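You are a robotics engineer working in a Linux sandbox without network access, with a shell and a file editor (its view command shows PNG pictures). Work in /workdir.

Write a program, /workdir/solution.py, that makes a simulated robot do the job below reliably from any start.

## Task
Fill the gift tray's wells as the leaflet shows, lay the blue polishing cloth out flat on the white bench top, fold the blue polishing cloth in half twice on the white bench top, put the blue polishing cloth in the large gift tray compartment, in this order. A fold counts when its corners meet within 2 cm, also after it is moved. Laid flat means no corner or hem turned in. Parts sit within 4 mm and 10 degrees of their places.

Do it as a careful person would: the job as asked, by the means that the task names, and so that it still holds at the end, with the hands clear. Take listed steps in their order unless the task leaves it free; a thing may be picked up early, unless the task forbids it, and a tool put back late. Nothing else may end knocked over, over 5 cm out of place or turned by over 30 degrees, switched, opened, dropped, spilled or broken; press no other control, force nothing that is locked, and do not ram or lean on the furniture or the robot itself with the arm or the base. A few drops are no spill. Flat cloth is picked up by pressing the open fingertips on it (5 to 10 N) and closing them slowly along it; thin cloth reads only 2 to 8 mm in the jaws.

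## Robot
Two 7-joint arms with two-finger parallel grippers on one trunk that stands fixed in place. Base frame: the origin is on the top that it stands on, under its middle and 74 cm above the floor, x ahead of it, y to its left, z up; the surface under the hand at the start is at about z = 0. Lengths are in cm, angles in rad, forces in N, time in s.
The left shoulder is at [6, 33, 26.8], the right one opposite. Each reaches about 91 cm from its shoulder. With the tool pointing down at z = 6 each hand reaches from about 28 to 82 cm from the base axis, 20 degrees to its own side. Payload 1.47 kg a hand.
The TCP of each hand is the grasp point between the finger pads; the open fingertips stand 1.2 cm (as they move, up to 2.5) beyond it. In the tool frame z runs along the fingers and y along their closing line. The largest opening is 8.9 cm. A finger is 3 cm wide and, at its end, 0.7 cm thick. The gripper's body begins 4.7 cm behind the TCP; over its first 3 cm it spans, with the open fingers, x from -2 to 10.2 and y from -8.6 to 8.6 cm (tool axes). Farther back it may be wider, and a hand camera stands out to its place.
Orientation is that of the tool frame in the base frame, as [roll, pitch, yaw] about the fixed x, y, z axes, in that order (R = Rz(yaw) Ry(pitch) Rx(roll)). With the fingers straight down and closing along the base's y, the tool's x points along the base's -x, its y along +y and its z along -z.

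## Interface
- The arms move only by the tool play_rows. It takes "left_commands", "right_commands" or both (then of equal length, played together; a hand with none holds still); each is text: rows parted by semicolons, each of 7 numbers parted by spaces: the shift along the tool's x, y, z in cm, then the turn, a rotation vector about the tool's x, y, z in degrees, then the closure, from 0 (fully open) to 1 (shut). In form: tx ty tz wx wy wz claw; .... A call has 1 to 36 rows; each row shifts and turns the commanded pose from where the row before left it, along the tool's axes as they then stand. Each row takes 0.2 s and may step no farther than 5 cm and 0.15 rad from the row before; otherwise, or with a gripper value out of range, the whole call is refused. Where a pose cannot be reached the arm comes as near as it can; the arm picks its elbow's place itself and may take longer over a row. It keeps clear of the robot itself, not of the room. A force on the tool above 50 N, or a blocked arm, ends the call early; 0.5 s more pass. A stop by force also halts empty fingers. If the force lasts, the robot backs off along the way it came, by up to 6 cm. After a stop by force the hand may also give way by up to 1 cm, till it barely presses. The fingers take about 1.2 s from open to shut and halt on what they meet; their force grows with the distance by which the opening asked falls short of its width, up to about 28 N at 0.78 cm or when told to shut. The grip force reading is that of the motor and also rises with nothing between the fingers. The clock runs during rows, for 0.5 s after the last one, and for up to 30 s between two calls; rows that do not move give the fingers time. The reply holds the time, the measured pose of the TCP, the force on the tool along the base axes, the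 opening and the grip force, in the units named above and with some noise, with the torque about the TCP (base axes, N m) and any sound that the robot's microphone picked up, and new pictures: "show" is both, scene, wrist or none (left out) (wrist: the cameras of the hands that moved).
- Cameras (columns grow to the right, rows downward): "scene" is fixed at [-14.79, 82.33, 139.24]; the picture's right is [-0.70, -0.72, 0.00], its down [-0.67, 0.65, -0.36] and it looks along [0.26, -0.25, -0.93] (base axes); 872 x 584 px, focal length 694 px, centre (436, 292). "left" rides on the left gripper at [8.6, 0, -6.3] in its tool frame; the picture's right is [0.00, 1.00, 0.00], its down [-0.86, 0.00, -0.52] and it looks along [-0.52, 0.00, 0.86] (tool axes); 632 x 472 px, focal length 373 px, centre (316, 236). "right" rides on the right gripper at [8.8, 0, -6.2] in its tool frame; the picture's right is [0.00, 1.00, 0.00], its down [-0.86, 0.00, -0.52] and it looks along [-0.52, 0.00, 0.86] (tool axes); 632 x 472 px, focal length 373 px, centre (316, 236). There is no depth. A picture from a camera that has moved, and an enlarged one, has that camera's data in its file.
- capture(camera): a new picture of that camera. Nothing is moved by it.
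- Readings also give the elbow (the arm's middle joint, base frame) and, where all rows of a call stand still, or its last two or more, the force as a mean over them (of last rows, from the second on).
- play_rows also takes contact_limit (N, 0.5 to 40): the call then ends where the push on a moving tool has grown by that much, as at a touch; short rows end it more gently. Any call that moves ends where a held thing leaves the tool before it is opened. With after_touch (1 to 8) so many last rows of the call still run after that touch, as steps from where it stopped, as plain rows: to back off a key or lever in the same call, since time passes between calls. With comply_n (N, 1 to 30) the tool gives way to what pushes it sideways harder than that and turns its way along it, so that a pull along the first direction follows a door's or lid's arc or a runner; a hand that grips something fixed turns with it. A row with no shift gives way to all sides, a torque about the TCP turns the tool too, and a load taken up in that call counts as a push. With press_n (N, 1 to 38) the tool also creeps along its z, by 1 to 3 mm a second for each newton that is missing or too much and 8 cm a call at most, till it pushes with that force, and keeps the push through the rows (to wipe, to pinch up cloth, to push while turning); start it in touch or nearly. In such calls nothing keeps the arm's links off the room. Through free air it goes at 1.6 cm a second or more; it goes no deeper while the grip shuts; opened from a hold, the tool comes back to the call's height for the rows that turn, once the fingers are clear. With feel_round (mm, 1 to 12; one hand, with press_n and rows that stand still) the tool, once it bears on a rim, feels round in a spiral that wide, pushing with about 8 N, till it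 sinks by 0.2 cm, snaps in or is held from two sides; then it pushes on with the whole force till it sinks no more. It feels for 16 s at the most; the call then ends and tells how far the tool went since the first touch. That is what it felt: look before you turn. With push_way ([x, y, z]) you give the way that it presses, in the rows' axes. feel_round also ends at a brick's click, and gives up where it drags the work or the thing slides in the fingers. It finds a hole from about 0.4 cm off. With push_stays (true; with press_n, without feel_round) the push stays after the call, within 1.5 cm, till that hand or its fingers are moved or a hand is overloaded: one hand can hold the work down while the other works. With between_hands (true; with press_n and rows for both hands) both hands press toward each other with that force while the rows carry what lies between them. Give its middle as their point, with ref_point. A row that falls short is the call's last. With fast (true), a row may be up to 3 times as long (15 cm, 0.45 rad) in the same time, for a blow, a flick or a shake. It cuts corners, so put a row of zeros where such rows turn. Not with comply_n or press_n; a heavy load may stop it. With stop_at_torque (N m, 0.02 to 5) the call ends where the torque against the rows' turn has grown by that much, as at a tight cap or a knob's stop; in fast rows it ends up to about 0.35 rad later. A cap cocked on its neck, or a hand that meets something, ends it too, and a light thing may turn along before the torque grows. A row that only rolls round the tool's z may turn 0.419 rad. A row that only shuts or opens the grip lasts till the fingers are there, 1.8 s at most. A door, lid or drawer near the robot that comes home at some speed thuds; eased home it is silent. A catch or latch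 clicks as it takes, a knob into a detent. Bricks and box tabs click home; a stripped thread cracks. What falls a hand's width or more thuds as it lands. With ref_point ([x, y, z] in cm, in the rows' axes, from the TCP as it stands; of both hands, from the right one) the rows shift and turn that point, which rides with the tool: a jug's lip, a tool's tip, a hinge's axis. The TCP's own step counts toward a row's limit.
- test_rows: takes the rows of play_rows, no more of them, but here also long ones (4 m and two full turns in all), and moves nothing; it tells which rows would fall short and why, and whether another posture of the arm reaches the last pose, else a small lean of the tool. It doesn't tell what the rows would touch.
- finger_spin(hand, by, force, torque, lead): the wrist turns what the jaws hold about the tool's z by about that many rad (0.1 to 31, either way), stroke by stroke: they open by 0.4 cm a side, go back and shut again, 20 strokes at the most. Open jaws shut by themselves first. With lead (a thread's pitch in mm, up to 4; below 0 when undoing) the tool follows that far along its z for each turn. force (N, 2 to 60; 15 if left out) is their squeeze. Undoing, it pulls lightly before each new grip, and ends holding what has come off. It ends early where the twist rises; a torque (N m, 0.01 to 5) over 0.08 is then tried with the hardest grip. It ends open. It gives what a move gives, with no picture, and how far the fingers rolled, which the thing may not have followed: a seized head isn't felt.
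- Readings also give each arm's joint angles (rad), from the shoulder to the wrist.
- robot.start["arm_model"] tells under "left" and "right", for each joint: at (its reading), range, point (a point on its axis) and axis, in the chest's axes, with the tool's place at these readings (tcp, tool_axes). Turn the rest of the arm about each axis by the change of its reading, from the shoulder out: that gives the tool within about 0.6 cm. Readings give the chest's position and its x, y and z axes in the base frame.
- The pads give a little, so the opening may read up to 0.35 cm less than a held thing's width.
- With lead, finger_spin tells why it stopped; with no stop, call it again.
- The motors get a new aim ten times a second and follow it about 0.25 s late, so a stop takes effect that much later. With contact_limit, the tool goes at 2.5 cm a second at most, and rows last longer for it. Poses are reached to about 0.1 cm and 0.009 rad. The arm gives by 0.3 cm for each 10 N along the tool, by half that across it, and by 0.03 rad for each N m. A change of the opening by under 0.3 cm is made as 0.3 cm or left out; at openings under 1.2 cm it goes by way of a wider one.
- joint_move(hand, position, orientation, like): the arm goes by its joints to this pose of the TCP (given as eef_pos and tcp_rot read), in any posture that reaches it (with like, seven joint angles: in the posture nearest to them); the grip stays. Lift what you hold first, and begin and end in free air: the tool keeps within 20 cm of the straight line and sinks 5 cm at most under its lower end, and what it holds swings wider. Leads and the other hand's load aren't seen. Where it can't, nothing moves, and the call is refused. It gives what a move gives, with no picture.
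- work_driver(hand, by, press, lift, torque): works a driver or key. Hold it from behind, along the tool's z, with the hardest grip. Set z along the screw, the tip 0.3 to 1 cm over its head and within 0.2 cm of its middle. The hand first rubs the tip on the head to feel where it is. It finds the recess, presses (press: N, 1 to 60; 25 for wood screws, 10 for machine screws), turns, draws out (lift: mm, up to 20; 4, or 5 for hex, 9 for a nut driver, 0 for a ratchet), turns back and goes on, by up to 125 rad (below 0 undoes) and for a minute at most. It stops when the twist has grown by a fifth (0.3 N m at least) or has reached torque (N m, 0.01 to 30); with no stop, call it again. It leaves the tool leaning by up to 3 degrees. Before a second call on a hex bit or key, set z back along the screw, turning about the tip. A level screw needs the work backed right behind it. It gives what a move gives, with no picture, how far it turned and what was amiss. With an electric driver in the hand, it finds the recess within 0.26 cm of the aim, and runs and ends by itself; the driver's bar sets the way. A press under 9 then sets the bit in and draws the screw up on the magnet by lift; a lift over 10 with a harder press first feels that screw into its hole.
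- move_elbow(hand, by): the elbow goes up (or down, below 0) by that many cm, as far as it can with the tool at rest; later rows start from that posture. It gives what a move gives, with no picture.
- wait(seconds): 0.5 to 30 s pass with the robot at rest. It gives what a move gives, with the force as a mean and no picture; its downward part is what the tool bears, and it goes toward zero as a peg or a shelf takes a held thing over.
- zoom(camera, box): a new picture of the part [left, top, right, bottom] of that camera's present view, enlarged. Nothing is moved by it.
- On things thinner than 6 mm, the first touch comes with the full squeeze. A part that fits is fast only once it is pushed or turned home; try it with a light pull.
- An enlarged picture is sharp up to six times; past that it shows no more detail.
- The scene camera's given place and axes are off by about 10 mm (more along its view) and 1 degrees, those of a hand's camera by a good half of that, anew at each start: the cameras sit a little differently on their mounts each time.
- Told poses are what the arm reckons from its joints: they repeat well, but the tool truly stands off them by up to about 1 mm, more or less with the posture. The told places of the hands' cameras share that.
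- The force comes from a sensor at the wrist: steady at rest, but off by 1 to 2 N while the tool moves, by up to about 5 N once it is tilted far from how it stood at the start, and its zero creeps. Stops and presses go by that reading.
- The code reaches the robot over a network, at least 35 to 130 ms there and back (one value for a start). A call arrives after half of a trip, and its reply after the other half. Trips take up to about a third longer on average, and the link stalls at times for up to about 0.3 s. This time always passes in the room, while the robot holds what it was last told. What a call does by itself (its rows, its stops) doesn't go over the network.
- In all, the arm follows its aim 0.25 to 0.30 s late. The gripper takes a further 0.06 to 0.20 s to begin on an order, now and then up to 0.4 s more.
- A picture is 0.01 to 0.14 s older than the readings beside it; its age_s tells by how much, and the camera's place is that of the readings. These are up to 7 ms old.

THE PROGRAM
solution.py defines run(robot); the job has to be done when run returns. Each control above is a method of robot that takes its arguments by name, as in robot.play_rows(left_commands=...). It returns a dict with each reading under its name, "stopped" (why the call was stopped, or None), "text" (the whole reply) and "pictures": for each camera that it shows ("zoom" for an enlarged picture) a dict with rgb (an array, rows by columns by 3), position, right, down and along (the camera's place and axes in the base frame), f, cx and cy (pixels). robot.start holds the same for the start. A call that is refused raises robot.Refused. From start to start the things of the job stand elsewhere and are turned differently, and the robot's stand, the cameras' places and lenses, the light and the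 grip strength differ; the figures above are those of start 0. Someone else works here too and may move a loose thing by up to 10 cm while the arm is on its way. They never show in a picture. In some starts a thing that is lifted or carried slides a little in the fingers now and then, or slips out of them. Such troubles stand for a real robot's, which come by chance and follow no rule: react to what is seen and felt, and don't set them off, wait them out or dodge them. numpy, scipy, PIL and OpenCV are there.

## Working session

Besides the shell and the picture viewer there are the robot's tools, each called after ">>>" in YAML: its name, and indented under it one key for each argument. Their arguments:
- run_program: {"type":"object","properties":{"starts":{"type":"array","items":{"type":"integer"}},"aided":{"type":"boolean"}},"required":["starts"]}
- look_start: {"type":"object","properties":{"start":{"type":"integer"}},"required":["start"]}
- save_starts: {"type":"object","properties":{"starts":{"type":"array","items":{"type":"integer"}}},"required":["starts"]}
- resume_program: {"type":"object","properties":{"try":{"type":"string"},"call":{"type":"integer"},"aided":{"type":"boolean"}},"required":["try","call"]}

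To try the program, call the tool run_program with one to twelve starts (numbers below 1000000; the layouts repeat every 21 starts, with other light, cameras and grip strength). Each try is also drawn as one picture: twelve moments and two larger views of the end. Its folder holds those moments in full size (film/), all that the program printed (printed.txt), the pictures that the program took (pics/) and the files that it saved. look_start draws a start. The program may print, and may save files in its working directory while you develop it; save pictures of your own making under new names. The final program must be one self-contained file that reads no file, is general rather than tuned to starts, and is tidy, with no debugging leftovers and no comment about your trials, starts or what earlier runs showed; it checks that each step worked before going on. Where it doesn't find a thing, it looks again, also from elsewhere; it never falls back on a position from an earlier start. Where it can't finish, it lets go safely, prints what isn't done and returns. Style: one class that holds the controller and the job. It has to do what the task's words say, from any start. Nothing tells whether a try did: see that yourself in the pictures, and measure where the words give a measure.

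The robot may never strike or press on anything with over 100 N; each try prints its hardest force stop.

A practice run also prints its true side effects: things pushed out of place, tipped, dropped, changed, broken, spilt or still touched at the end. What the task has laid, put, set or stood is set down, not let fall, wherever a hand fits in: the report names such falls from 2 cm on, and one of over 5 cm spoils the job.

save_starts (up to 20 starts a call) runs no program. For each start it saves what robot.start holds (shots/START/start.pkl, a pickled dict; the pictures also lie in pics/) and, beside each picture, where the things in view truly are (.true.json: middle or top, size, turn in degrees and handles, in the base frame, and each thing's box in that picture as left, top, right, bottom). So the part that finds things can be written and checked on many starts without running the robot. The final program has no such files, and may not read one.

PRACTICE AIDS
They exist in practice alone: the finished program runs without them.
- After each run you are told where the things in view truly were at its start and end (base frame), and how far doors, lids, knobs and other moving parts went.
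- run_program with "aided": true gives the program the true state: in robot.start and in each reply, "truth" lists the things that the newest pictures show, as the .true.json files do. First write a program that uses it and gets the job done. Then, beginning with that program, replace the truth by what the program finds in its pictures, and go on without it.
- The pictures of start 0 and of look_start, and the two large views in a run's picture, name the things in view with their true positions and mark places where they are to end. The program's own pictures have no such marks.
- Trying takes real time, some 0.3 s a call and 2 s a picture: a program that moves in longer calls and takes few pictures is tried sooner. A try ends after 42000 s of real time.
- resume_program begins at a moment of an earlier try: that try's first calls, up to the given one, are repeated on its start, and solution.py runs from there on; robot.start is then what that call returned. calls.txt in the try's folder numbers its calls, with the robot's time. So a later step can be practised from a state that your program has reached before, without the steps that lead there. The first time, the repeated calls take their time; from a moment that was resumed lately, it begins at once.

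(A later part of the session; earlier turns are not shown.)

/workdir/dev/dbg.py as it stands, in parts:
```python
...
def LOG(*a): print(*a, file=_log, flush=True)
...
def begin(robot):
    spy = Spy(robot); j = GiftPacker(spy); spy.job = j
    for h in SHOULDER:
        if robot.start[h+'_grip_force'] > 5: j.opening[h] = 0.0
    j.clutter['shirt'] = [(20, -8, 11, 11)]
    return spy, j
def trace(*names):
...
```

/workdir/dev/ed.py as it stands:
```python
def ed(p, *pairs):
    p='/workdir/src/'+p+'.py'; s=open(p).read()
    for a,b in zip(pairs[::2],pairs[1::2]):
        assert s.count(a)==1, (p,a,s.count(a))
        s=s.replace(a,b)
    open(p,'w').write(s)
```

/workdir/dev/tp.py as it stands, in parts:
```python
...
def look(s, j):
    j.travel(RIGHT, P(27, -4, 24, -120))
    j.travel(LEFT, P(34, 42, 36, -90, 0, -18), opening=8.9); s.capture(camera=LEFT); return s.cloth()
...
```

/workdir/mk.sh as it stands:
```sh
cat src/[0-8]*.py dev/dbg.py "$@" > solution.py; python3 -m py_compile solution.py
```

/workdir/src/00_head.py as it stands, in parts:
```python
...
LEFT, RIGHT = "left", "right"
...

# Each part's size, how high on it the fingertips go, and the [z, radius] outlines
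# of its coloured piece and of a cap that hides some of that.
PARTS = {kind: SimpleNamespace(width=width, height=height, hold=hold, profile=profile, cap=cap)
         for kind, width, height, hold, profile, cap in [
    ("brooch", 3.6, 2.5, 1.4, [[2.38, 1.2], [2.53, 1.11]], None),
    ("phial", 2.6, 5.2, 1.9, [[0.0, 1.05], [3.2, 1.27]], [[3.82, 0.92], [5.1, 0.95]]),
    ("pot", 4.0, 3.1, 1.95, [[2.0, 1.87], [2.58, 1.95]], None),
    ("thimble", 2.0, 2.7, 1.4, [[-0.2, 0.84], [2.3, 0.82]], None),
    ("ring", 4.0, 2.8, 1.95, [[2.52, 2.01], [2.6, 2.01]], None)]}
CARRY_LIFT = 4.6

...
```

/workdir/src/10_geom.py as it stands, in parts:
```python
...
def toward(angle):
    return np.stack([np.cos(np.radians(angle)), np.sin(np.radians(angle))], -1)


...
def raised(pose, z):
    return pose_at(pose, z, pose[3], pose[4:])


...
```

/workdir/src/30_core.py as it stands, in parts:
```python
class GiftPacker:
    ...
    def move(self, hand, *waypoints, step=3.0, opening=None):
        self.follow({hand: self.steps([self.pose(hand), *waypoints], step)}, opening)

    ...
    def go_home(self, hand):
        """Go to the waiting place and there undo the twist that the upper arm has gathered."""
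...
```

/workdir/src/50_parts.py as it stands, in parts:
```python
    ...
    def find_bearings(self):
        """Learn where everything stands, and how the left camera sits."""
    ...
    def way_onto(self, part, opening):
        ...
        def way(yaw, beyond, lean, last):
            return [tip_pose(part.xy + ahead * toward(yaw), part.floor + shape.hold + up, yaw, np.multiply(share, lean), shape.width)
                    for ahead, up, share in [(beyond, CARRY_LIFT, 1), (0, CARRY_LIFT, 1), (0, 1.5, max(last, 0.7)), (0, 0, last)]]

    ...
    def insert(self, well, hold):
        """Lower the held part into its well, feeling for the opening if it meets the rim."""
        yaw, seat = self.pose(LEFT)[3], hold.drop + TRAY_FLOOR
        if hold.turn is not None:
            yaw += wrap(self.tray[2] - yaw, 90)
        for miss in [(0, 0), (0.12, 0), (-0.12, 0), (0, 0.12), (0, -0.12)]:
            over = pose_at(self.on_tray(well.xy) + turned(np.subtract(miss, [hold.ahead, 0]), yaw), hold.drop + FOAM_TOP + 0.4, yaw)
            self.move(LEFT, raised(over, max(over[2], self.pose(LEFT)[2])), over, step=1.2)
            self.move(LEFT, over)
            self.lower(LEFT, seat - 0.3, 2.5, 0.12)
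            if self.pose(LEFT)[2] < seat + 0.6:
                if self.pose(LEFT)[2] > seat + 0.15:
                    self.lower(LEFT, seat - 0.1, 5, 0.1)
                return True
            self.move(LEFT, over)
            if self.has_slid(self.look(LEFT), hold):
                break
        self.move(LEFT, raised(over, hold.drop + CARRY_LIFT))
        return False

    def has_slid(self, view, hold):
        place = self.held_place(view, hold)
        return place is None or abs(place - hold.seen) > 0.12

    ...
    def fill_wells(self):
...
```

>>> run_program:
  starts: [0,3,8,15,9,10]
  aided: true

```text
start 0: the program ran to its end; ended at 278 s after 194 calls; force stops 0; side effects: none; picture: runs/050_start0/film.png
truly, at the start (base frame, cm): gift tray middle [23.1, 80.3, 1.1], turned -88.0 degrees; napkin ring middle [45.9, 43.6, 1.4], turned -110.0 degrees; thimble middle [36.8, 26.2, 1.4], turned -66.0 degrees; napkin ring middle [30.1, 62.7, 1.4], turned -126.0 degrees; pill pot middle [29.4, 32.3, 1.6], turned -116.0 degrees; polish phial middle [34.5, 46.4, 2.6], turned -54.0 degrees; brooch mount middle [10.3, 95.4, 1.3], turned -62.0 degrees; blue polishing cloth middle [19.5, 44.7, 1.6], its own corners [[13.7, 49.4, 0.1], [9.6, 43.4, 1.0], [29.2, 41.0, 0.1], [22.7, 53.4, 0.1]], 26% lying open; white bench top top [29.6, 19.2, 0.0], turned -90.0 degrees; large gift tray compartment top [16.8, 80.1, 0.4], turned -88.0 degrees; yellow t-shirt middle [19.9, -7.1, 3.2], its own corners (two of the hem, then the upper outer ends) [[12.0, -7.5, 0.1], [19.2, -6.7, 0.1], [24.8, -16.9, 0.1], [14.4, 0.6, 0.1]], the middle of its top edge [28.3, -9.3, 0.5], 20% lying open
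truly, at the end (base frame, cm): gift tray middle [23.1, 80.3, 1.1], turned -88.0 degrees; napkin ring middle [29.5, 86.9, 1.9], turned -110.0 degrees; thimble middle [29.7, 80.5, 1.9], turned -66.0 degrees; napkin ring middle [23.4, 59.4, 1.9], turned -176.0 degrees; pill pot middle [35.5, 87.2, 2.1], turned -116.0 degrees; polish phial middle [35.8, 80.8, 3.1], turned -54.0 degrees; brooch mount middle [35.9, 74.4, 1.8], turned -88.0 degrees; blue polishing cloth middle [19.5, 44.7, 1.6], its own corners [[13.7, 49.4, 0.1], [9.6, 43.4, 1.0], [29.2, 41.0, 0.1], [22.7, 53.4, 0.1]], 26% lying open; large gift tray compartment top [16.8, 80.1, 0.4], turned -88.0 degrees; yellow t-shirt middle [19.9, -7.1, 3.2], its own corners (two of the hem, then the upper outer ends) [[12.0, -7.5, 0.1], [19.2, -6.7, 0.1], [24.8, -16.9, 0.1], [14.4, 0.6, 0.1]], the middle of its top edge [28.3, -9.3, 0.5], 20% lying open; leaflet middle [52.0, 72.0, 13.3], turned -88.0 degrees
FAIL RuntimeError('no upright ring was found')

start 3: the program ran to its end; ended at 243 s after 172 calls; force stops 0; side effects: none; picture: runs/050_start3/film.png
truly, at the start (base frame, cm): gift tray middle [24.7, 80.4, 1.1], turned -92.0 degrees; napkin ring middle [38.3, 51.7, 1.4], turned -97.0 degrees; thimble middle [38.3, 28.3, 1.4], turned -91.0 degrees; napkin ring middle [34.8, 64.2, 1.4], turned -72.0 degrees; pill pot middle [27.7, 32.5, 1.6], turned -110.0 degrees; polish phial middle [28.1, 52.6, 2.6], turned -91.0 degrees; brooch mount middle [4.1, 95.1, 1.3], turned -110.0 degrees; blue polishing cloth middle [19.5, 44.7, 1.6], its own corners [[13.6, 49.4, 0.1], [9.6, 43.4, 1.0], [29.2, 41.0, 0.1], [22.7, 53.4, 0.1]], 26% lying open; white bench top top [29.6, 19.2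, 0.0], turned -90.0 degrees; large gift tray compartment top [18.5, 80.6, 0.4], turned -92.0 degrees; yellow t-shirt middle [19.9, -7.1, 3.2], its own corners (two of the hem, then the upper outer ends) [[12.0, -7.5, 0.1], [19.2, -6.7, 0.1], [24.8, -16.9, 0.1], [14.4, 0.6, 0.1]], the middle of its top edge [28.3, -9.3, 0.5], 20% lying open
truly, at the end (base frame, cm): gift tray middle [24.7, 80.4, 1.1], turned -92.0 degrees; napkin ring middle [31.1, 73.9, 1.9], turned -126.0 degrees; thimble middle [31.3, 80.3, 1.9], turned -91.0 degrees; napkin ring middle [31.5, 86.6, 1.9], turned -87.0 degrees; pill pot middle [37.6, 86.6, 2.1], turned -156.0 degrees; polish phial middle [37.4, 80.2, 3.1], turned -90.0 degrees; brooch mount middle [37.3, 73.7, 1.8], turned -92.0 degrees; blue polishing cloth middle [19.5, 44.7, 1.6], its own corners [[13.6, 49.4, 0.1], [9.6, 43.4, 1.0], [29.2, 41.0, 0.1], [22.7, 53.4, 0.1]], 26% lying open; white bench top top [29.6, 19.2, 0.0], turned -90.0 degrees; large gift tray compartment top [18.5, 80.6, 0.4], turned -92.0 degrees; leaflet middle [53.0, 70.0, 13.3], turned -90.0 degrees; yellow t-shirt middle [19.9, -7.1, 3.2], its own corners (two of the hem, then the upper outer ends) [[12.0, -7.5, 0.1], [19.2, -6.7, 0.1], [24.8, -16.9, 0.1], [14.4, 0.6, 0.1]], the middle of its top edge [28.3, -9.3, 0.5], 20% lying open

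start 8: the program ran to its end; ended at 365 s after 257 calls; force stops 0; side effects: none; picture: runs/050_start8/film.png
truly, at the start (base frame, cm): gift tray middle [14.2, 80.4, 1.1], turned -94.0 degrees; napkin ring middle [25.6, 55.0, 1.4], turned -91.0 degrees; thimble middle [38.7, 29.5, 1.4], turned -56.0 degrees; napkin ring middle [37.0, 64.5, 1.4], turned -52.0 degrees; pill pot middle [31.5, 32.2, 1.6], turned -99.0 degrees; polish phial middle [35.2, 48.3, 2.6], turned -126.0 degrees; brooch mount middle [14.2, 96.0, 1.3], turned -99.0 degrees; blue polishing cloth middle [19.5, 44.7, 1.6], its own corners [[13.7, 49.4, 0.1], [9.6, 43.4, 1.0], [29.2, 41.0, 0.1], [22.7, 53.4, 0.1]], 26% lying open; white bench top top [29.6, 19.2, 0.0], turned -90.0 degrees; large gift tray compartment top [8.0, 80.9, 0.4], turned -94.0 degrees; yellow t-shirt middle [19.9, -7.1, 3.2], its own corners (two of the hem, then the upper outer ends) [[12.0, -7.5, 0.1], [19.2, -6.7, 0.1], [24.8, -16.9, 0.1], [14.4, 0.6, 0.1]], the middle of its top edge [28.3, -9.3, 0.5], 20% lying open
truly, at the end (base frame, cm): gift tray middle [14.2, 80.5, 1.1], turned -94.0 degrees; napkin ring middle [28.5, 53.2, 1.9], turned -105.0 degrees; thimble middle [20.8, 80.0, 1.9], turned -71.0 degrees; napkin ring middle [21.2, 86.4, 1.9], turned -67.0 degrees; pill pot middle [27.4, 85.8, 2.1], turned 141.0 degrees; polish phial middle [27.0, 79.5, 3.1], turned -126.0 degrees; brooch mount middle [26.4, 73.2, 1.8], turned -94.0 degrees; blue polishing cloth middle [19.5, 44.7, 1.6], its own corners [[13.7, 49.4, 0.1], [9.6, 43.4, 1.0], [29.2, 41.0, 0.1], [22.7, 53.4, 0.1]], 26% lying open; large gift tray compartment top [8.0, 80.9, 0.4], turned -94.0 degrees; yellow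 t-shirt middle [19.9, -7.1, 3.2], its own corners (two of the hem, then the upper outer ends) [[12.0, -7.5, 0.1], [19.2, -6.7, 0.1], [24.8, -16.9, 0.1], [14.4, 0.6, 0.1]], the middle of its top edge [28.3, -9.3, 0.5], 20% lying open; leaflet middle [51.9, 72.7, 13.3], turned -87.0 degrees
FAIL RuntimeError('no upright ring was found')

start 15: the program ran to its end; ended at 242 s after 175 calls; force stops 0; side effects: none; picture: runs/050_start15/film.png
truly, at the start (base frame, cm): gift tray middle [16.4, 70.4, 1.1], turned -87.0 degrees; napkin ring middle [34.5, 51.3, 1.4], turned -61.0 degrees; thimble middle [36.1, 44.8, 1.4], turned -70.0 degrees; napkin ring middle [38.1, 69.9, 1.4], turned -86.0 degrees; pill pot middle [26.1, 32.1, 1.6], turned -68.0 degrees; polish phial middle [37.9, 59.2, 2.6], turned -89.0 degrees; brooch mount middle [9.2, 94.3, 1.3], turned -89.0 degrees; blue polishing cloth middle [19.5, 44.7, 1.6], its own corners [[13.7, 49.4, 0.1], [9.6, 43.4, 1.0], [29.2, 41.0, 0.1], [22.7, 53.4, 0.1]], 26% lying open; white bench top top [29.6, 19.2, 0.0], turned -90.0 degrees; large gift tray compartment top [10.1, 70.1, 0.4], turned -87.0 degrees; yellow t-shirt middle [19.9, -7.1, 3.2], its own corners (two of the hem, then the upper outer ends) [[12.0, -7.5, 0.1], [19.2, -6.7, 0.1], [24.8, -16.9, 0.1], [14.4, 0.6, 0.1]], the middle of its top edge [28.3, -9.3, 0.5], 20% lying open
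truly, at the end (base frame, cm): gift tray middle [16.4, 70.4, 1.1], turned -87.0 degrees; napkin ring middle [22.6, 77.1, 1.9], turned -62.0 degrees; thimble middle [22.9, 70.8, 1.9], turned -71.0 degrees; napkin ring middle [23.3, 64.4, 1.9], turned -115.0 degrees; brooch mount middle [29.3, 64.7, 1.8], turned -87.0 degrees; blue polishing cloth middle [19.5, 44.7, 1.6], its own corners [[13.7, 49.4, 0.1], [9.6, 43.4, 1.0], [29.2, 41.0, 0.1], [22.7, 53.4, 0.1]], 26% lying open; white bench top top [29.6, 19.2, 0.0], turned -90.0 degrees; large gift tray compartment top [10.1, 70.1, 0.4], turned -87.0 degrees; yellow t-shirt middle [19.9, -7.1, 3.2], its own corners (two of the hem, then the upper outer ends) [[12.0, -7.5, 0.1], [19.2, -6.7, 0.1], [24.8, -16.9, 0.1], [14.4, 0.6, 0.1]], the middle of its top edge [28.3, -9.3, 0.5], 20% lying open; leaflet middle [52.1, 72.1, 13.3], turned -88.0 degrees

start 9: the program ran to its end; ended at 309 s after 196 calls; force stops 0; side effects: none; picture: runs/050_start9/film.png
truly, at the start (base frame, cm): gift tray middle [15.0, 74.0, 1.1], turned -75.0 degrees; napkin ring middle [31.2, 50.0, 1.4], turned -95.0 degrees; thimble middle [34.2, 33.5, 1.4], turned -115.0 degrees; napkin ring middle [37.9, 64.7, 1.4], turned -90.0 degrees; pill pot middle [38.3, 43.2, 1.6], turned -102.0 degrees; polish phial middle [49.6, 45.0, 2.6], turned -76.0 degrees; brooch mount middle [24.7, 98.0, 1.3], turned -74.0 degrees; blue polishing cloth middle [19.5, 44.7, 1.6], its own corners [[13.7, 49.4, 0.1], [9.6, 43.4, 1.0], [29.2, 41.0, 0.1], [22.7, 53.4, 0.1]], 26% lying open; white bench top top [29.6, 19.2, 0.0], turned -90.0 degrees; large gift tray compartment top [9.0, 72.4, 0.4], turned -75.0 degrees; yellow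 t-shirt middle [19.9, -7.1, 3.2], its own corners (two of the hem, then the upper outer ends) [[12.0, -7.5, 0.1], [19.2, -6.7, 0.1], [24.8, -16.9, 0.1], [14.4, 0.6, 0.1]], the middle of its top edge [28.3, -9.3, 0.5], 20% lying open
truly, at the end (base frame, cm): gift tray middle [15.0, 74.0, 1.1], turned -75.0 degrees; napkin ring middle [23.0, 69.4, 1.9], turned -90.0 degrees; thimble middle [21.4, 75.6, 1.9], turned -110.0 degrees; napkin ring middle [19.7, 81.8, 1.9], turned -105.0 degrees; pill pot middle [25.6, 83.5, 2.1], turned -176.0 degrees; polish phial middle [27.3, 77.4, 3.1], turned -46.0 degrees; brooch mount middle [29.0, 71.2, 1.8], turned -75.0 degrees; blue polishing cloth middle [19.5, 44.7, 1.6], its own corners [[13.7, 49.4, 0.1], [9.6, 43.4, 1.0], [29.2, 41.0, 0.1], [22.7, 53.4, 0.1]], 26% lying open; white bench top top [29.6, 19.2, 0.0], turned -90.0 degrees; large gift tray compartment top [9.0, 72.4, 0.4], turned -75.0 degrees; yellow t-shirt middle [19.9, -7.1, 3.2], its own corners (two of the hem, then the upper outer ends) [[12.0, -7.5, 0.1], [19.2, -6.7, 0.1], [24.8, -16.9, 0.1], [14.4, 0.6, 0.1]], the middle of its top edge [28.3, -9.3, 0.5], 20% lying open; leaflet middle [52.8, 71.5, 13.3], turned -87.0 degrees

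start 10: the program ran to its end; ended at 288 s after 199 calls; force stops 0; side effects: none; picture: runs/050_start10/film.png
truly, at the start (base frame, cm): gift tray middle [24.9, 80.3, 1.1], turned -89.0 degrees; napkin ring middle [33.2, 41.3, 1.4], turned -97.0 degrees; thimble middle [40.9, 29.3, 1.4], turned -88.0 degrees; napkin ring middle [31.5, 56.0, 1.4], turned -83.0 degrees; pill pot middle [44.9, 37.1, 1.6], turned -89.0 degrees; polish phial middle [38.7, 61.1, 2.6], turned -83.0 degrees; brooch mount middle [12.9, 96.8, 1.3], turned -71.0 degrees; blue polishing cloth middle [19.5, 44.7, 1.6], its own corners [[13.6, 49.4, 0.1], [9.6, 43.4, 1.0], [29.2, 41.0, 0.1], [22.7, 53.4, 0.1]], 26% lying open; white bench top top [29.6, 19.2, 0.0], turned -90.0 degrees; large gift tray compartment top [18.6, 80.2, 0.4], turned -89.0 degrees; yellow t-shirt middle [19.9, -7.1, 3.2], its own corners (two of the hem, then the upper outer ends) [[12.0, -7.5, 0.1], [19.2, -6.7, 0.1], [24.8, -16.9, 0.1], [14.4, 0.6, 0.1]], the middle of its top edge [28.3, -9.3, 0.5], 20% lying open
truly, at the end (base frame, cm): gift tray middle [24.9, 80.3, 1.1], turned -89.0 degrees; napkin ring middle [31.7, 74.0, 1.9], turned -98.0 degrees; thimble middle [31.5, 80.3, 1.9], turned -88.0 degrees; napkin ring middle [31.4, 86.8, 1.9], turned -103.0 degrees; pill pot middle [37.6, 86.8, 2.1], turned -163.0 degrees; polish phial middle [37.6, 80.4, 3.1], turned -84.0 degrees; brooch mount middle [37.7, 74.0, 1.8], turned 90.0 degrees; blue polishing cloth middle [19.5, 44.7, 1.6], its own corners [[13.6, 49.4, 0.1], [9.6, 43.4, 1.0], [29.2, 41.0, 0.1], [22.7, 53.4, 0.1]], 26% lying open; white bench top top [29.6, 19.2, 0.0], turned -90.0 degrees; large gift tray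 compartment top [18.6, 80.2, 0.4], turned -89.0 degrees; yellow t-shirt middle [19.9, -7.1, 3.2], its own corners (two of the hem, then the upper outer ends) [[12.0, -7.5, 0.1], [19.2, -6.7, 0.1], [24.8, -16.9, 0.1], [14.4, 0.6, 0.1]], the middle of its top edge [28.3, -9.3, 0.5], 20% lying open; leaflet middle [53.1, 67.6, 13.3], turned -89.0 degrees
```

```bash
cd /workdir && for n in 0 8 9 10; do echo == $n; grep -E "pick_up [{N]|insert F|tray F|!!|set_aside>lower" runs/050_start$n/log.txt | grep -v "contact_limit\|push on the" | sed -E 's/ z=.* w=/ w=/; s/drop=.* seen/seen/' | cut -c1-110 | tr '\n' '|' | tr -s ' '; echo; done;  grep -B8 -A3 "left the tool" runs/050_start{0,8}/log.txt -h | cut -c1-175
```

```text
== 0
 = pick_up {kind=brooch seen=-0.14 square=True} | = pick_up {kind=phial seen=-0.02 square=True} | = pick_up {kind=pot seen=-0.17 square=True} | = pick_up {kind=thimble seen=-0.04 square=True} | = pick_up None | !! stopped in row 4 (left hand): the held thing left the tool; the commanded pose is now the measured one| = pick_up None | = pick_up {kind=ring seen=-0.07 square=True} |
== 8
 = pick_up {kind=brooch seen=-0.04 square=True} |#42 [61s t=65] fill_wells>deliver>set_aside>lower l [ 10.02 80.66 4.65 175.59 -0.3 -0.18] w=3.6 g=26.2 q| = pick_up {kind=brooch seen=0.01 square=True} | = pick_up {kind=phial seen=0.03 square=True} | = pick_up {kind=pot seen=-0.10 square=True} | = pick_up {kind=thimble seen=-0.04 square=True} |#128 [202s t=193] fill_wells>deliver>set_aside>lower l [ 9.87 80.69 4.43 -135.19 -0.14 0.31] w=1.7| = pick_up {kind=thimble seen=0.13 square=True} | = insert False |#155 [242s t=229] fill_wells>deliver>set_aside>lower l [ 10.08 80.75 4.32 -149.92 -0.1 -0.17] w=1.7| = pick_up {kind=thimble seen=0.15 square=True} | !! stopped in row 4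 (left hand): the held thing left the tool; the commanded pose is now the measured one| = pick_up None | = pick_up {kind=ring seen=-0.01 square=True} |
== 9
 = pick_up {kind=brooch seen=-0.12 square=True} | = pick_up None | = pick_up None | = pick_up {kind=phial seen=0.10 square=True} | = pick_up {kind=pot seen=-0.11 square=True} | = pick_up {kind=thimble seen=-0.06 square=True} | !! stopped in row 4 (left hand): the held thing left the tool; the commanded pose is now the measured one| = pick_up None | = pick_up {kind=ring seen=-0.02 square=True} | = pick_up {kind=ring seen=0.03 square=True} |
== 10
 = pick_up {kind=brooch seen=-0.03 square=True} |#42 [63s t=65] fill_wells>deliver>set_aside>lower l [20.83 80.3 5.06 90.27 0.09 0. ] w=3.61 g=20.4 q3,7=-| = pick_up {kind=brooch seen=0.07 square=True} |#62 [95s t=94] fill_wells>deliver>set_aside>lower l [20.81 80.33 5.04 90.62 0.02 -0.11] w=3.61 g=20.9 q3,7=0| = pick_up {kind=brooch seen=0.05 square=True} | = pick_up {kind=phial seen=0.03 square=True} | = pick_up {kind=pot seen=-0.12 square=True} | = pick_up {kind=thimble seen=-0.06 square=True} | = pick_up {kind=ring seen=0.01 square=True} | = pick_up {kind=ring seen=-0.02 square=True} |
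#135 cap left fill_wells>g>pick_up>approach>look
#136 [202s t=194] fill_wells>g>pick_up>move l [  22.7    62.88    8.94 -134.91   -0.02    0.02] z=8.94 F=[ 0.2 -0.7 -0.1] M=[11.  4.  0.] w=5.57 g=0.0 q3,7=-0.2,-0.2
#137 [204s t=196] fill_wells>g>pick_up l [  22.68   62.91    4.37 -135.42    0.02   -0.02] z=4.37 F=[ 0.  -0.1  0.1] M=[1. 2. 0.] w=5.57 g=0.0 q3,7=-0.3,-0.3
#138 [204s t=197] fill_wells>g>pick_up>move l [  22.68   62.91    4.38 -134.91   -0.06   -0.11] z=4.38 F=[0.  0.2 0.2] M=[-3.  1.  0.] w=5.57 g=0.1 q3,7=-0.3,-0.3
#139 [207s t=199] fill_wells>g>pick_up>grip l [  22.63   63.      4.42 -134.91    0.02   -0.02] z=4.42 F=[-0.1 -0.1  0.2] M=[-1.  1.  0.] w=4.0 g=26.0 q3,7=-0.3,-0.3
#141 cap left fill_wells>g>pick_up>look
   = held_place 0.03 
#142 [210s t=202] fill_wells>g>pick_up l [  22.69   62.86    8.99 -134.91    0.19    0.14] z=8.99 F=[-0.3 -0.1  0.1] M=[ 0. -3.  0.] w=3.07 g=0.2 q3,7=-0.3,-0.2
    !! stopped in row 4 (left hand): the held thing left the tool; the commanded pose is now the measured one
#143 [211s t=203] fill_wells>g>pick_up>grip l [  22.69   62.85    9.   -134.91    0.19    0.14] z=9.0 F=[ 0.1 -0.1 -0.1] M=[0. 2. 0.] w=5.47 g=0.1 q3,7=-0.3,-0.2
#144 [212s t=204] fill_wells>g>pick_up>move l [  22.7    62.99    9.02 -134.91    0.19    0.14] z=9.02 F=[ 0.2 -0.1 -0.2] M=[0. 5. 0.] w=5.47 g=0.0 q3,7=-0.3,-0.2
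   = pick_up None 
--
#198 cap left fill_wells>g>pick_up>approach>look
#199 [300s t=282] fill_wells>g>pick_up>move l [  25.54   55.      8.94 -119.9    -0.16   -0.1 ] z=8.94 F=[ 0.1  0.  -0.1] M=[-2.  1.  1.] w=5.53 g=0.0 q3,7=-0.1,0.2
#200 [302s t=284] fill_wells>g>pick_up l [  25.66   54.94    4.48 -120.01   -0.16   -0.1 ] z=4.48 F=[ 0.2 -0.3  0. ] M=[3. 1. 1.] w=5.53 g=0.1 q3,7=-0.1,0.2
#201 [303s t=285] fill_wells>g>pick_up>move l [  25.54   54.93    4.36 -119.9     0.51   -0.1 ] z=4.36 F=[ 0.1 -0.2 -0.1] M=[3. 1. 1.] w=5.53 g=0.0 q3,7=-0.1,0.2
#202 [305s t=287] fill_wells>g>pick_up>grip l [  25.54   54.93    4.36 -119.9     0.51   -0.1 ] z=4.36 F=[-0.1  0.   0.1] M=[-1. -1.  0.] w=3.92 g=26.0 q3,7=-0.1,0.2
#204 cap left fill_wells>g>pick_up>look
   = held_place -0.10 
#205 [309s t=290] fill_wells>g>pick_up l [  25.55   54.97    8.96 -120.18   -0.34   -0.07] z=8.96 F=[ 0.  -0.2 -0.1] M=[ 4. -2.  0.] w=3.12 g=0.0 q3,7=-0.1,0.2
    !! stopped in row 4 (left hand): the held thing left the tool; the commanded pose is now the measured one
#206 [310s t=291] fill_wells>g>pick_up>grip l [  25.55   54.97    8.96 -120.18   -0.34   -0.07] z=8.96 F=[ 0.3 -0.3 -0.2] M=[ 4.  3. -1.] w=5.53 g=0.1 q3,7=-0.1,0.2
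#207 [310s t=292] fill_wells>g>pick_up>move l [  25.55   54.97    8.95 -120.18   -0.34   -0.07] z=8.95 F=[ 0.5 -0.3 -0.1] M=[ 3.  6. -1.] w=5.53 g=0.0 q3,7=-0.1,0.2
   = pick_up None 
```

```bash
cd /workdir && f(){ sed -n "/^#$2 /,/^#$3 /p" runs/050_start$1/log.txt | sed -E 's/ z=.* F=/ F=/; s/M=.* w=/w=/; s/q3.*//; s/fill_wells>//; s/\[[0-9]+s t=[0-9]+\]//' | grep -v cap | tr -s ' '; echo; }; f 8 31 42; f 8 118 156; f 10 31 62
```

```text
#31 g>pick_up>move l [ 14.18 95.63 8.31 171.36 0.32 -7.85] F=[ 0. -0.1 -0.3] w=5.08 g=0.0 
#32 g>pick_up l [ 14.27 95.9 3.87 171.58 -0.44 -0.26] F=[-0.1 0. -0.1] w=5.08 g=0.1 
#33 g>pick_up>move l [ 14.34 95.89 3.94 171.58 0.41 0.03] F=[0.2 0.1 0.1] w=5.08 g=0.0 
#34 g>pick_up>grip l [ 14.3 95.89 3.93 171.58 0.41 0.03] F=[ 0.2 -0.1 0.4] w=3.6 g=25.1 
 = held_place -0.04 
#37 g>pick_up l [ 14.21 95.62 8.37 171.62 -0.05 -7.84] F=[ 0.5 0. -0.4] w=3.6 g=25.1 
 = pick_up {kind=brooch drop=3.93 ahead=0.03 turn=-184.14 seen=-0.04 square=True} 
#38 deliver>carry l [ 23.83 73.22 8.63 175.59 0.24 0.07] F=[0. 0.1 0.3] w=3.6 g=25.5 
 = track_tray True [14.2 80.4 -4.22]
 = held_place -0.17 
#41 deliver>set_aside>carry l [ 10. 80.69 8.45 175.59 -0.3 -0.18] F=[0.3 0. 0.1] w=3.6 g=25.6 
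#42 deliver>set_aside>lower l [ 10.02 80.66 4.65 175.59 -0.3 -0.18] F=[ 0.3 -0.5 1. ] w=3.6 g=26.2 

#118 g>pick_up l [ 38.71 29.48 3.87 -134.91 0.19 0.14] F=[ 0. -0.1 0. ] w=3.52 g=0.1 
#119 g>pick_up>move l [ 38.81 29.41 3.98 -134.91 -0.14 -0.27] F=[0. 0. 0.1] w=3.52 g=0.1 
#120 g>pick_up>grip l [ 38.8 29.42 3.96 -134.91 -0.14 -0.27] F=[-0.2 0.1 0. ] w=1.75 g=27.3 
 = held_place -0.04 
#123 g>pick_up l [ 38.28 29.72 8.57 -134.87 -11.59 5.02] F=[-0.2 -0.1 0.2] w=1.75 g=27.9 
 = pick_up {kind=thimble drop=3.96 ahead=-0.01 turn=None seen=-0.04 square=True} 
#124 deliver>carry l [ 19.15 78.23 8.32 -135.2 -0.35 -0.06] F=[-0.2 -0.2 -0.4] w=1.75 g=27.8 
 = track_tray True [14.19 80.41 -4.22]
 = held_place 0.10 
#127 deliver>set_aside>carry l [ 9.92 80.7 8.58 -135.31 -0.14 0.31] F=[ 0.1 -0.2 -0.3] w=1.75 g=27.9 
#128 deliver>set_aside>lower l [ 9.87 80.69 4.43 -135.19 -0.14 0.31] F=[ 0.2 -0.3 0.4] w=1.75 g=28.0 
#129 deliver>let_go>grip l [ 9.86 80.69 4.42 -135.19 -0.14 0.31] F=[ 0.1 -0.1 0. ] w=2.52 g=0.1 
#130 deliver>let_go>move l [ 9.93 80.65 9.09 -135.31 -0.14 0.15] F=[ 0.1 -0.2 -0.2] w=2.52 g=0.0 
#133 go_home>travel>move l [ 32.09 57.96 23.92 -135.19 0.15 -0.15] F=[ 0.1 0. -0.1] w=2.52 g=0.0 
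#134 pick_up>approach>travel>move l [ 8.5 79.24 8.97 -135.08 0.1 -0.11] F=[ 0.2 -0.3 -0.1] w=3.52 g=0.0 
#137 g>pick_up>move l [ 9.9 80.54 9.03 -134.91 0.18 0.15] F=[-0.1 -0.3 0. ] w=3.52 g=0.0 
#138 g>pick_up l [ 9.82 80.68 4.44 -134.68 0.19 0.14] F=[ 0.1 -0.1 0. ] w=3.52 g=0.1 
#139 g>pick_up>move l [ 9.91 80.64 4.34 -135.19 -0.14 -0.27] F=[0. 0. 0.] w=3.52 g=0.1 
#140 g>pick_up>grip l [ 9.89 80.67 4.34 -135.19 -0.27 -0.14] F=[0.1 0. 0.1] w=1.75 g=27.9 
 = held_place 0.13 
#143 g>pick_up l [ 9.86 80.7 9.04 -135.19 -0.06 0.06] F=[ 0.1 0. -0.2] w=1.75 g=27.5 
 = pick_up {kind=thimble drop=3.89 ahead=0.02 turn=None seen=0.13 square=True} 
#144 deliver>carry l [ 18.65 78.63 8.47 -150.03 0.09 0.08] F=[ 0. -0.1 0. ] w=1.75 g=27.8 
 = track_tray True [14.2 80.38 -4.22]
 = held_place 0.05 
#147 deliver>g>insert>move l [ 20.8 79.94 5.84 -149.92 -0.15 -0.19] F=[ 0.1 -0.1 -0.2] w=1.75 g=28.1 
#148 deliver>g>insert>move l [ 20.76 79.87 5.86 -149.92 0.15 0.19] F=[ 0.1 -0.2 -0.2] w=1.75 g=27.6 
#149 deliver>g>insert>lower l [ 20.75 79.87 5.5 -149.92 0.15 0.19] F=[0.1 0. 0.4] w=1.75 g=27.6 
#150 deliver>g>insert>move l [ 20.88 79.89 5.84 -149.92 -0.15 -0.19] F=[-0.1 -0.5 -0.3] w=1.75 g=27.5 
 = held_place -0.01 
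#153 deliver>g>insert>move l [ 20.74 79.88 8.42 -149.86 0.17 0.27] F=[ 0.1 -0.1 -0.1] w=1.75 g=27.6 
 = insert False 
#154 deliver>set_aside>carry l [ 10.09 80.75 8.52 -150.03 -0.1 -0.16] F=[ 0.1 -0.1 -0.3] w=1.75 g=27.6 
#155 deliver>set_aside>lower l [ 10.08 80.75 4.32 -149.92 -0.1 -0.17] F=[ 0.1 -0.1 0.4] w=1.75 g=27.4 
#156 deliver>let_go>grip l [ 10.02 80.83 4.33 -149.92 -0.1 -0.17] F=[-0.2 -0.1 0. ] w=2.52 g=0.2 

#31 g>pick_up>move l [ 13.06 96.34 8.52 108.6 -0.27 -7.89] F=[ 0.5 -0.3 -0.1] w=5.08 g=0.1 
#32 g>pick_up l [ 12.97 96.65 3.84 108.32 0. -0.12] F=[0.2 0.3 0.1] w=5.08 g=0.1 
#33 g>pick_up>move l [ 12.94 96.64 3.86 108.38 0.07 -0.1 ] F=[-0.3 0.3 0.1] w=5.08 g=0.1 
#34 g>pick_up>grip l [ 12.94 96.65 3.86 108.38 0.07 -0.1 ] F=[-0.1 -0.1 0.4] w=3.61 g=20.4 
 = held_place -0.03 
#37 g>pick_up l [ 13.11 96.41 8.46 108.57 0.05 -7.6 ] F=[ 0.3 -0.4 -0.1] w=3.61 g=20.5 
 = pick_up {kind=brooch drop=3.86 ahead=0.01 turn=-269.99 seen=-0.03 square=True} 
#38 deliver>carry l [37.61 76.43 8.3 90.27 0.21 0. ] F=[0. 0.2 0.2] w=3.61 g=20.2 
 = track_tray True [25. 80.28 0.13]
 = held_place -0.41 
#41 deliver>set_aside>carry l [20.71 80.27 8.5 90.27 0.09 0.12] F=[ 0. 0.1 -0.1] w=3.61 g=19.7 
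#42 deliver>set_aside>lower l [20.83 80.3 5.06 90.27 0.09 0. ] F=[ 0.1 -0.3 0.6] w=3.61 g=20.4 
#43 deliver>let_go>grip l [20.83 80.31 5.06 90.27 0.09 0. ] F=[0.2 0. 0.1] w=4.12 g=0.0 
#44 deliver>let_go>move l [20.79 80.32 8.99 90.27 0.09 0. ] F=[0.2 0. 0.2] w=4.12 g=0.0 
#47 go_home>travel>move l [ 31.94 57.89 23.99 -135.08 0.15 -0.15] F=[0. 0.4 0. ] w=4.12 g=0.0 
#48 pick_up>approach>travel>move l [ 18.9 80.46 8.85 179.71 -0.29 -0.09] F=[ 0.2 0.3 -0.1] w=5.13 g=0.0 
#51 g>pick_up>move l [ 20.78 80.27 8.97 179.43 0.23 0.26] F=[-0.1 0. 0.2] w=5.13 g=0.0 
#52 g>pick_up l [ 20.8 80.31 4.33 179.43 -0.23 -0.09] F=[0. 0.1 0.2] w=5.13 g=0.0 
#53 g>pick_up>move l [ 20.82 80.2 4.37 179.37 0.29 -0.09] F=[ 0.3 -0.1 0.2] w=5.13 g=0.1 
#54 g>pick_up>grip l [ 20.82 80.21 4.39 179.43 0.23 0.43] F=[ 0.2 -0.2 1. ] w=3.61 g=20.7 
 = held_place 0.07 
#57 g>pick_up l [ 20.79 80.26 8.89 179.37 -0.23 -0.2 ] F=[0.2 0.2 0.1] w=3.61 g=19.7 
 = pick_up {kind=brooch drop=3.94 ahead=0.04 turn=-179.94 seen=0.07 square=True} 
#58 deliver>carry l [37.68 76.51 8.48 90.45 0.03 0.11] F=[ 0.1 0.3 -0.2] w=3.61 g=20.4 
 = track_tray True [25. 80.27 0.13]
 = held_place -0.55 
#61 deliver>set_aside>carry l [20.8 80.23 8.55 90.5 -0.09 -0.12] F=[0.4 0.1 0. ] w=3.61 g=20.5 
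#62 deliver>set_aside>lower l [20.81 80.33 5.04 90.62 0.02 -0.11] F=[ 0.2 0.1 -0.1] w=3.61 g=20.9 
```

```bash
cd /workdir && python3 - <<'E'
exec(open('dev/ed.py').read())
ed('00_head','''# Each part's size, how high on it the fingertips go, and the [z, radius] outlines
# of its coloured piece and of a cap that hides some of that.
PARTS = {kind: SimpleNamespace(width=width, height=height, hold=hold, profile=profile, cap=cap)
         for kind, width, height, hold, profile, cap in [''','''# Each part's size, and the [z, radius] outlines of its coloured piece and of a cap that hides some of that.
PARTS = {kind: SimpleNamespace(width=width, height=height, profile=profile, cap=cap) for kind, width, height, profile, cap in [''',
'2.5, 1.4, ','2.5, ','5.2, 1.9, ','5.2, ','3.1, 1.95, ','3.1, ','2.7, 1.4, ','2.7, ','2.8, 1.95, ','2.8, ','CARRY_LIFT = 4.6','GRASP_HEIGHT, CARRY_LIFT = 1.2, 4.6')
ed('50_parts','shape.hold','GRASP_HEIGHT','for miss in [(0, 0), (0.12, 0), (-0.12, 0), (0, 0.12), (0, -0.12)]:','for miss in [(0, 0), *(0.13 * toward(np.array([0, 180, 60, 240, 120, 300])))]:',
'''            if self.has_slid(self.look(LEFT), hold):
                break
        self.move(LEFT, raised(over''','''        self.move(LEFT, raised(over''','> 0.12\n','> 0.2\n')
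E
cat > dev/e27.py <<'E'
@guarded
def run(robot):
    s, j = begin(robot); j.clutter = {}
    trace('held_place', 'pick_up', 'insert', 'track_tray', 'calibrate')
    j.find_bearings(); j.fill_wells(); j.go_home(LEFT)
    LOG('FILLED', j.filled)
E
cat > dev/ps.py <<'E'
import sys,glob,re
for f in sorted(glob.glob(f'/workdir/runs/{sys.argv[1]}_*/log.txt')):
    o=[]
    for l in open(f):
        if m:=re.search(r'pick_up \{kind=(\w+).*square=(\w)',l): o.append(' '+m[1][:3]+('' if m[2]=='T' else '~'))
        elif 'pick_up None' in l: o.append(' -')
        elif 'left the tool' in l: o.append(' DROP')
        elif 'set_aside>lower' in l: o.append('/aside')
        elif 'insert>lower' in l: o.append('.')
        elif 'insert True' in l: o.append('+')
        elif 'tray False' in l: o.append('?')
        elif 'Error' in l and 'raise' not in l: o.append(' '+l.strip())
    print(f.split('/')[-2],''.join(o))
E
sh mk.sh dev/tp.py dev/e27.py; python3 dev/ps.py 050
```

```text
050_start0  bro.+ phi.+ pot.+ thi...+ - DROP - rin.+ RuntimeError: no upright ring was found
050_start10  bro/aside bro/aside bro.+ phi.+ pot.+ thi.+ rin.+ rin.+
050_start15  bro.+ phi.+ pot~/aside pot.+ thi.+ rin.+ rin.+
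050_start3  bro.+ phi.+ pot.+ thi...+ rin.+ rin.+
050_start8  bro/aside bro.+ phi.+ pot.+ thi/aside thi./aside thi...+ DROP - rin.+ RuntimeError: no upright ring was found
050_start9  bro.+ - - phi.+ pot.+ thi.+ DROP - rin.+ rin.+
```

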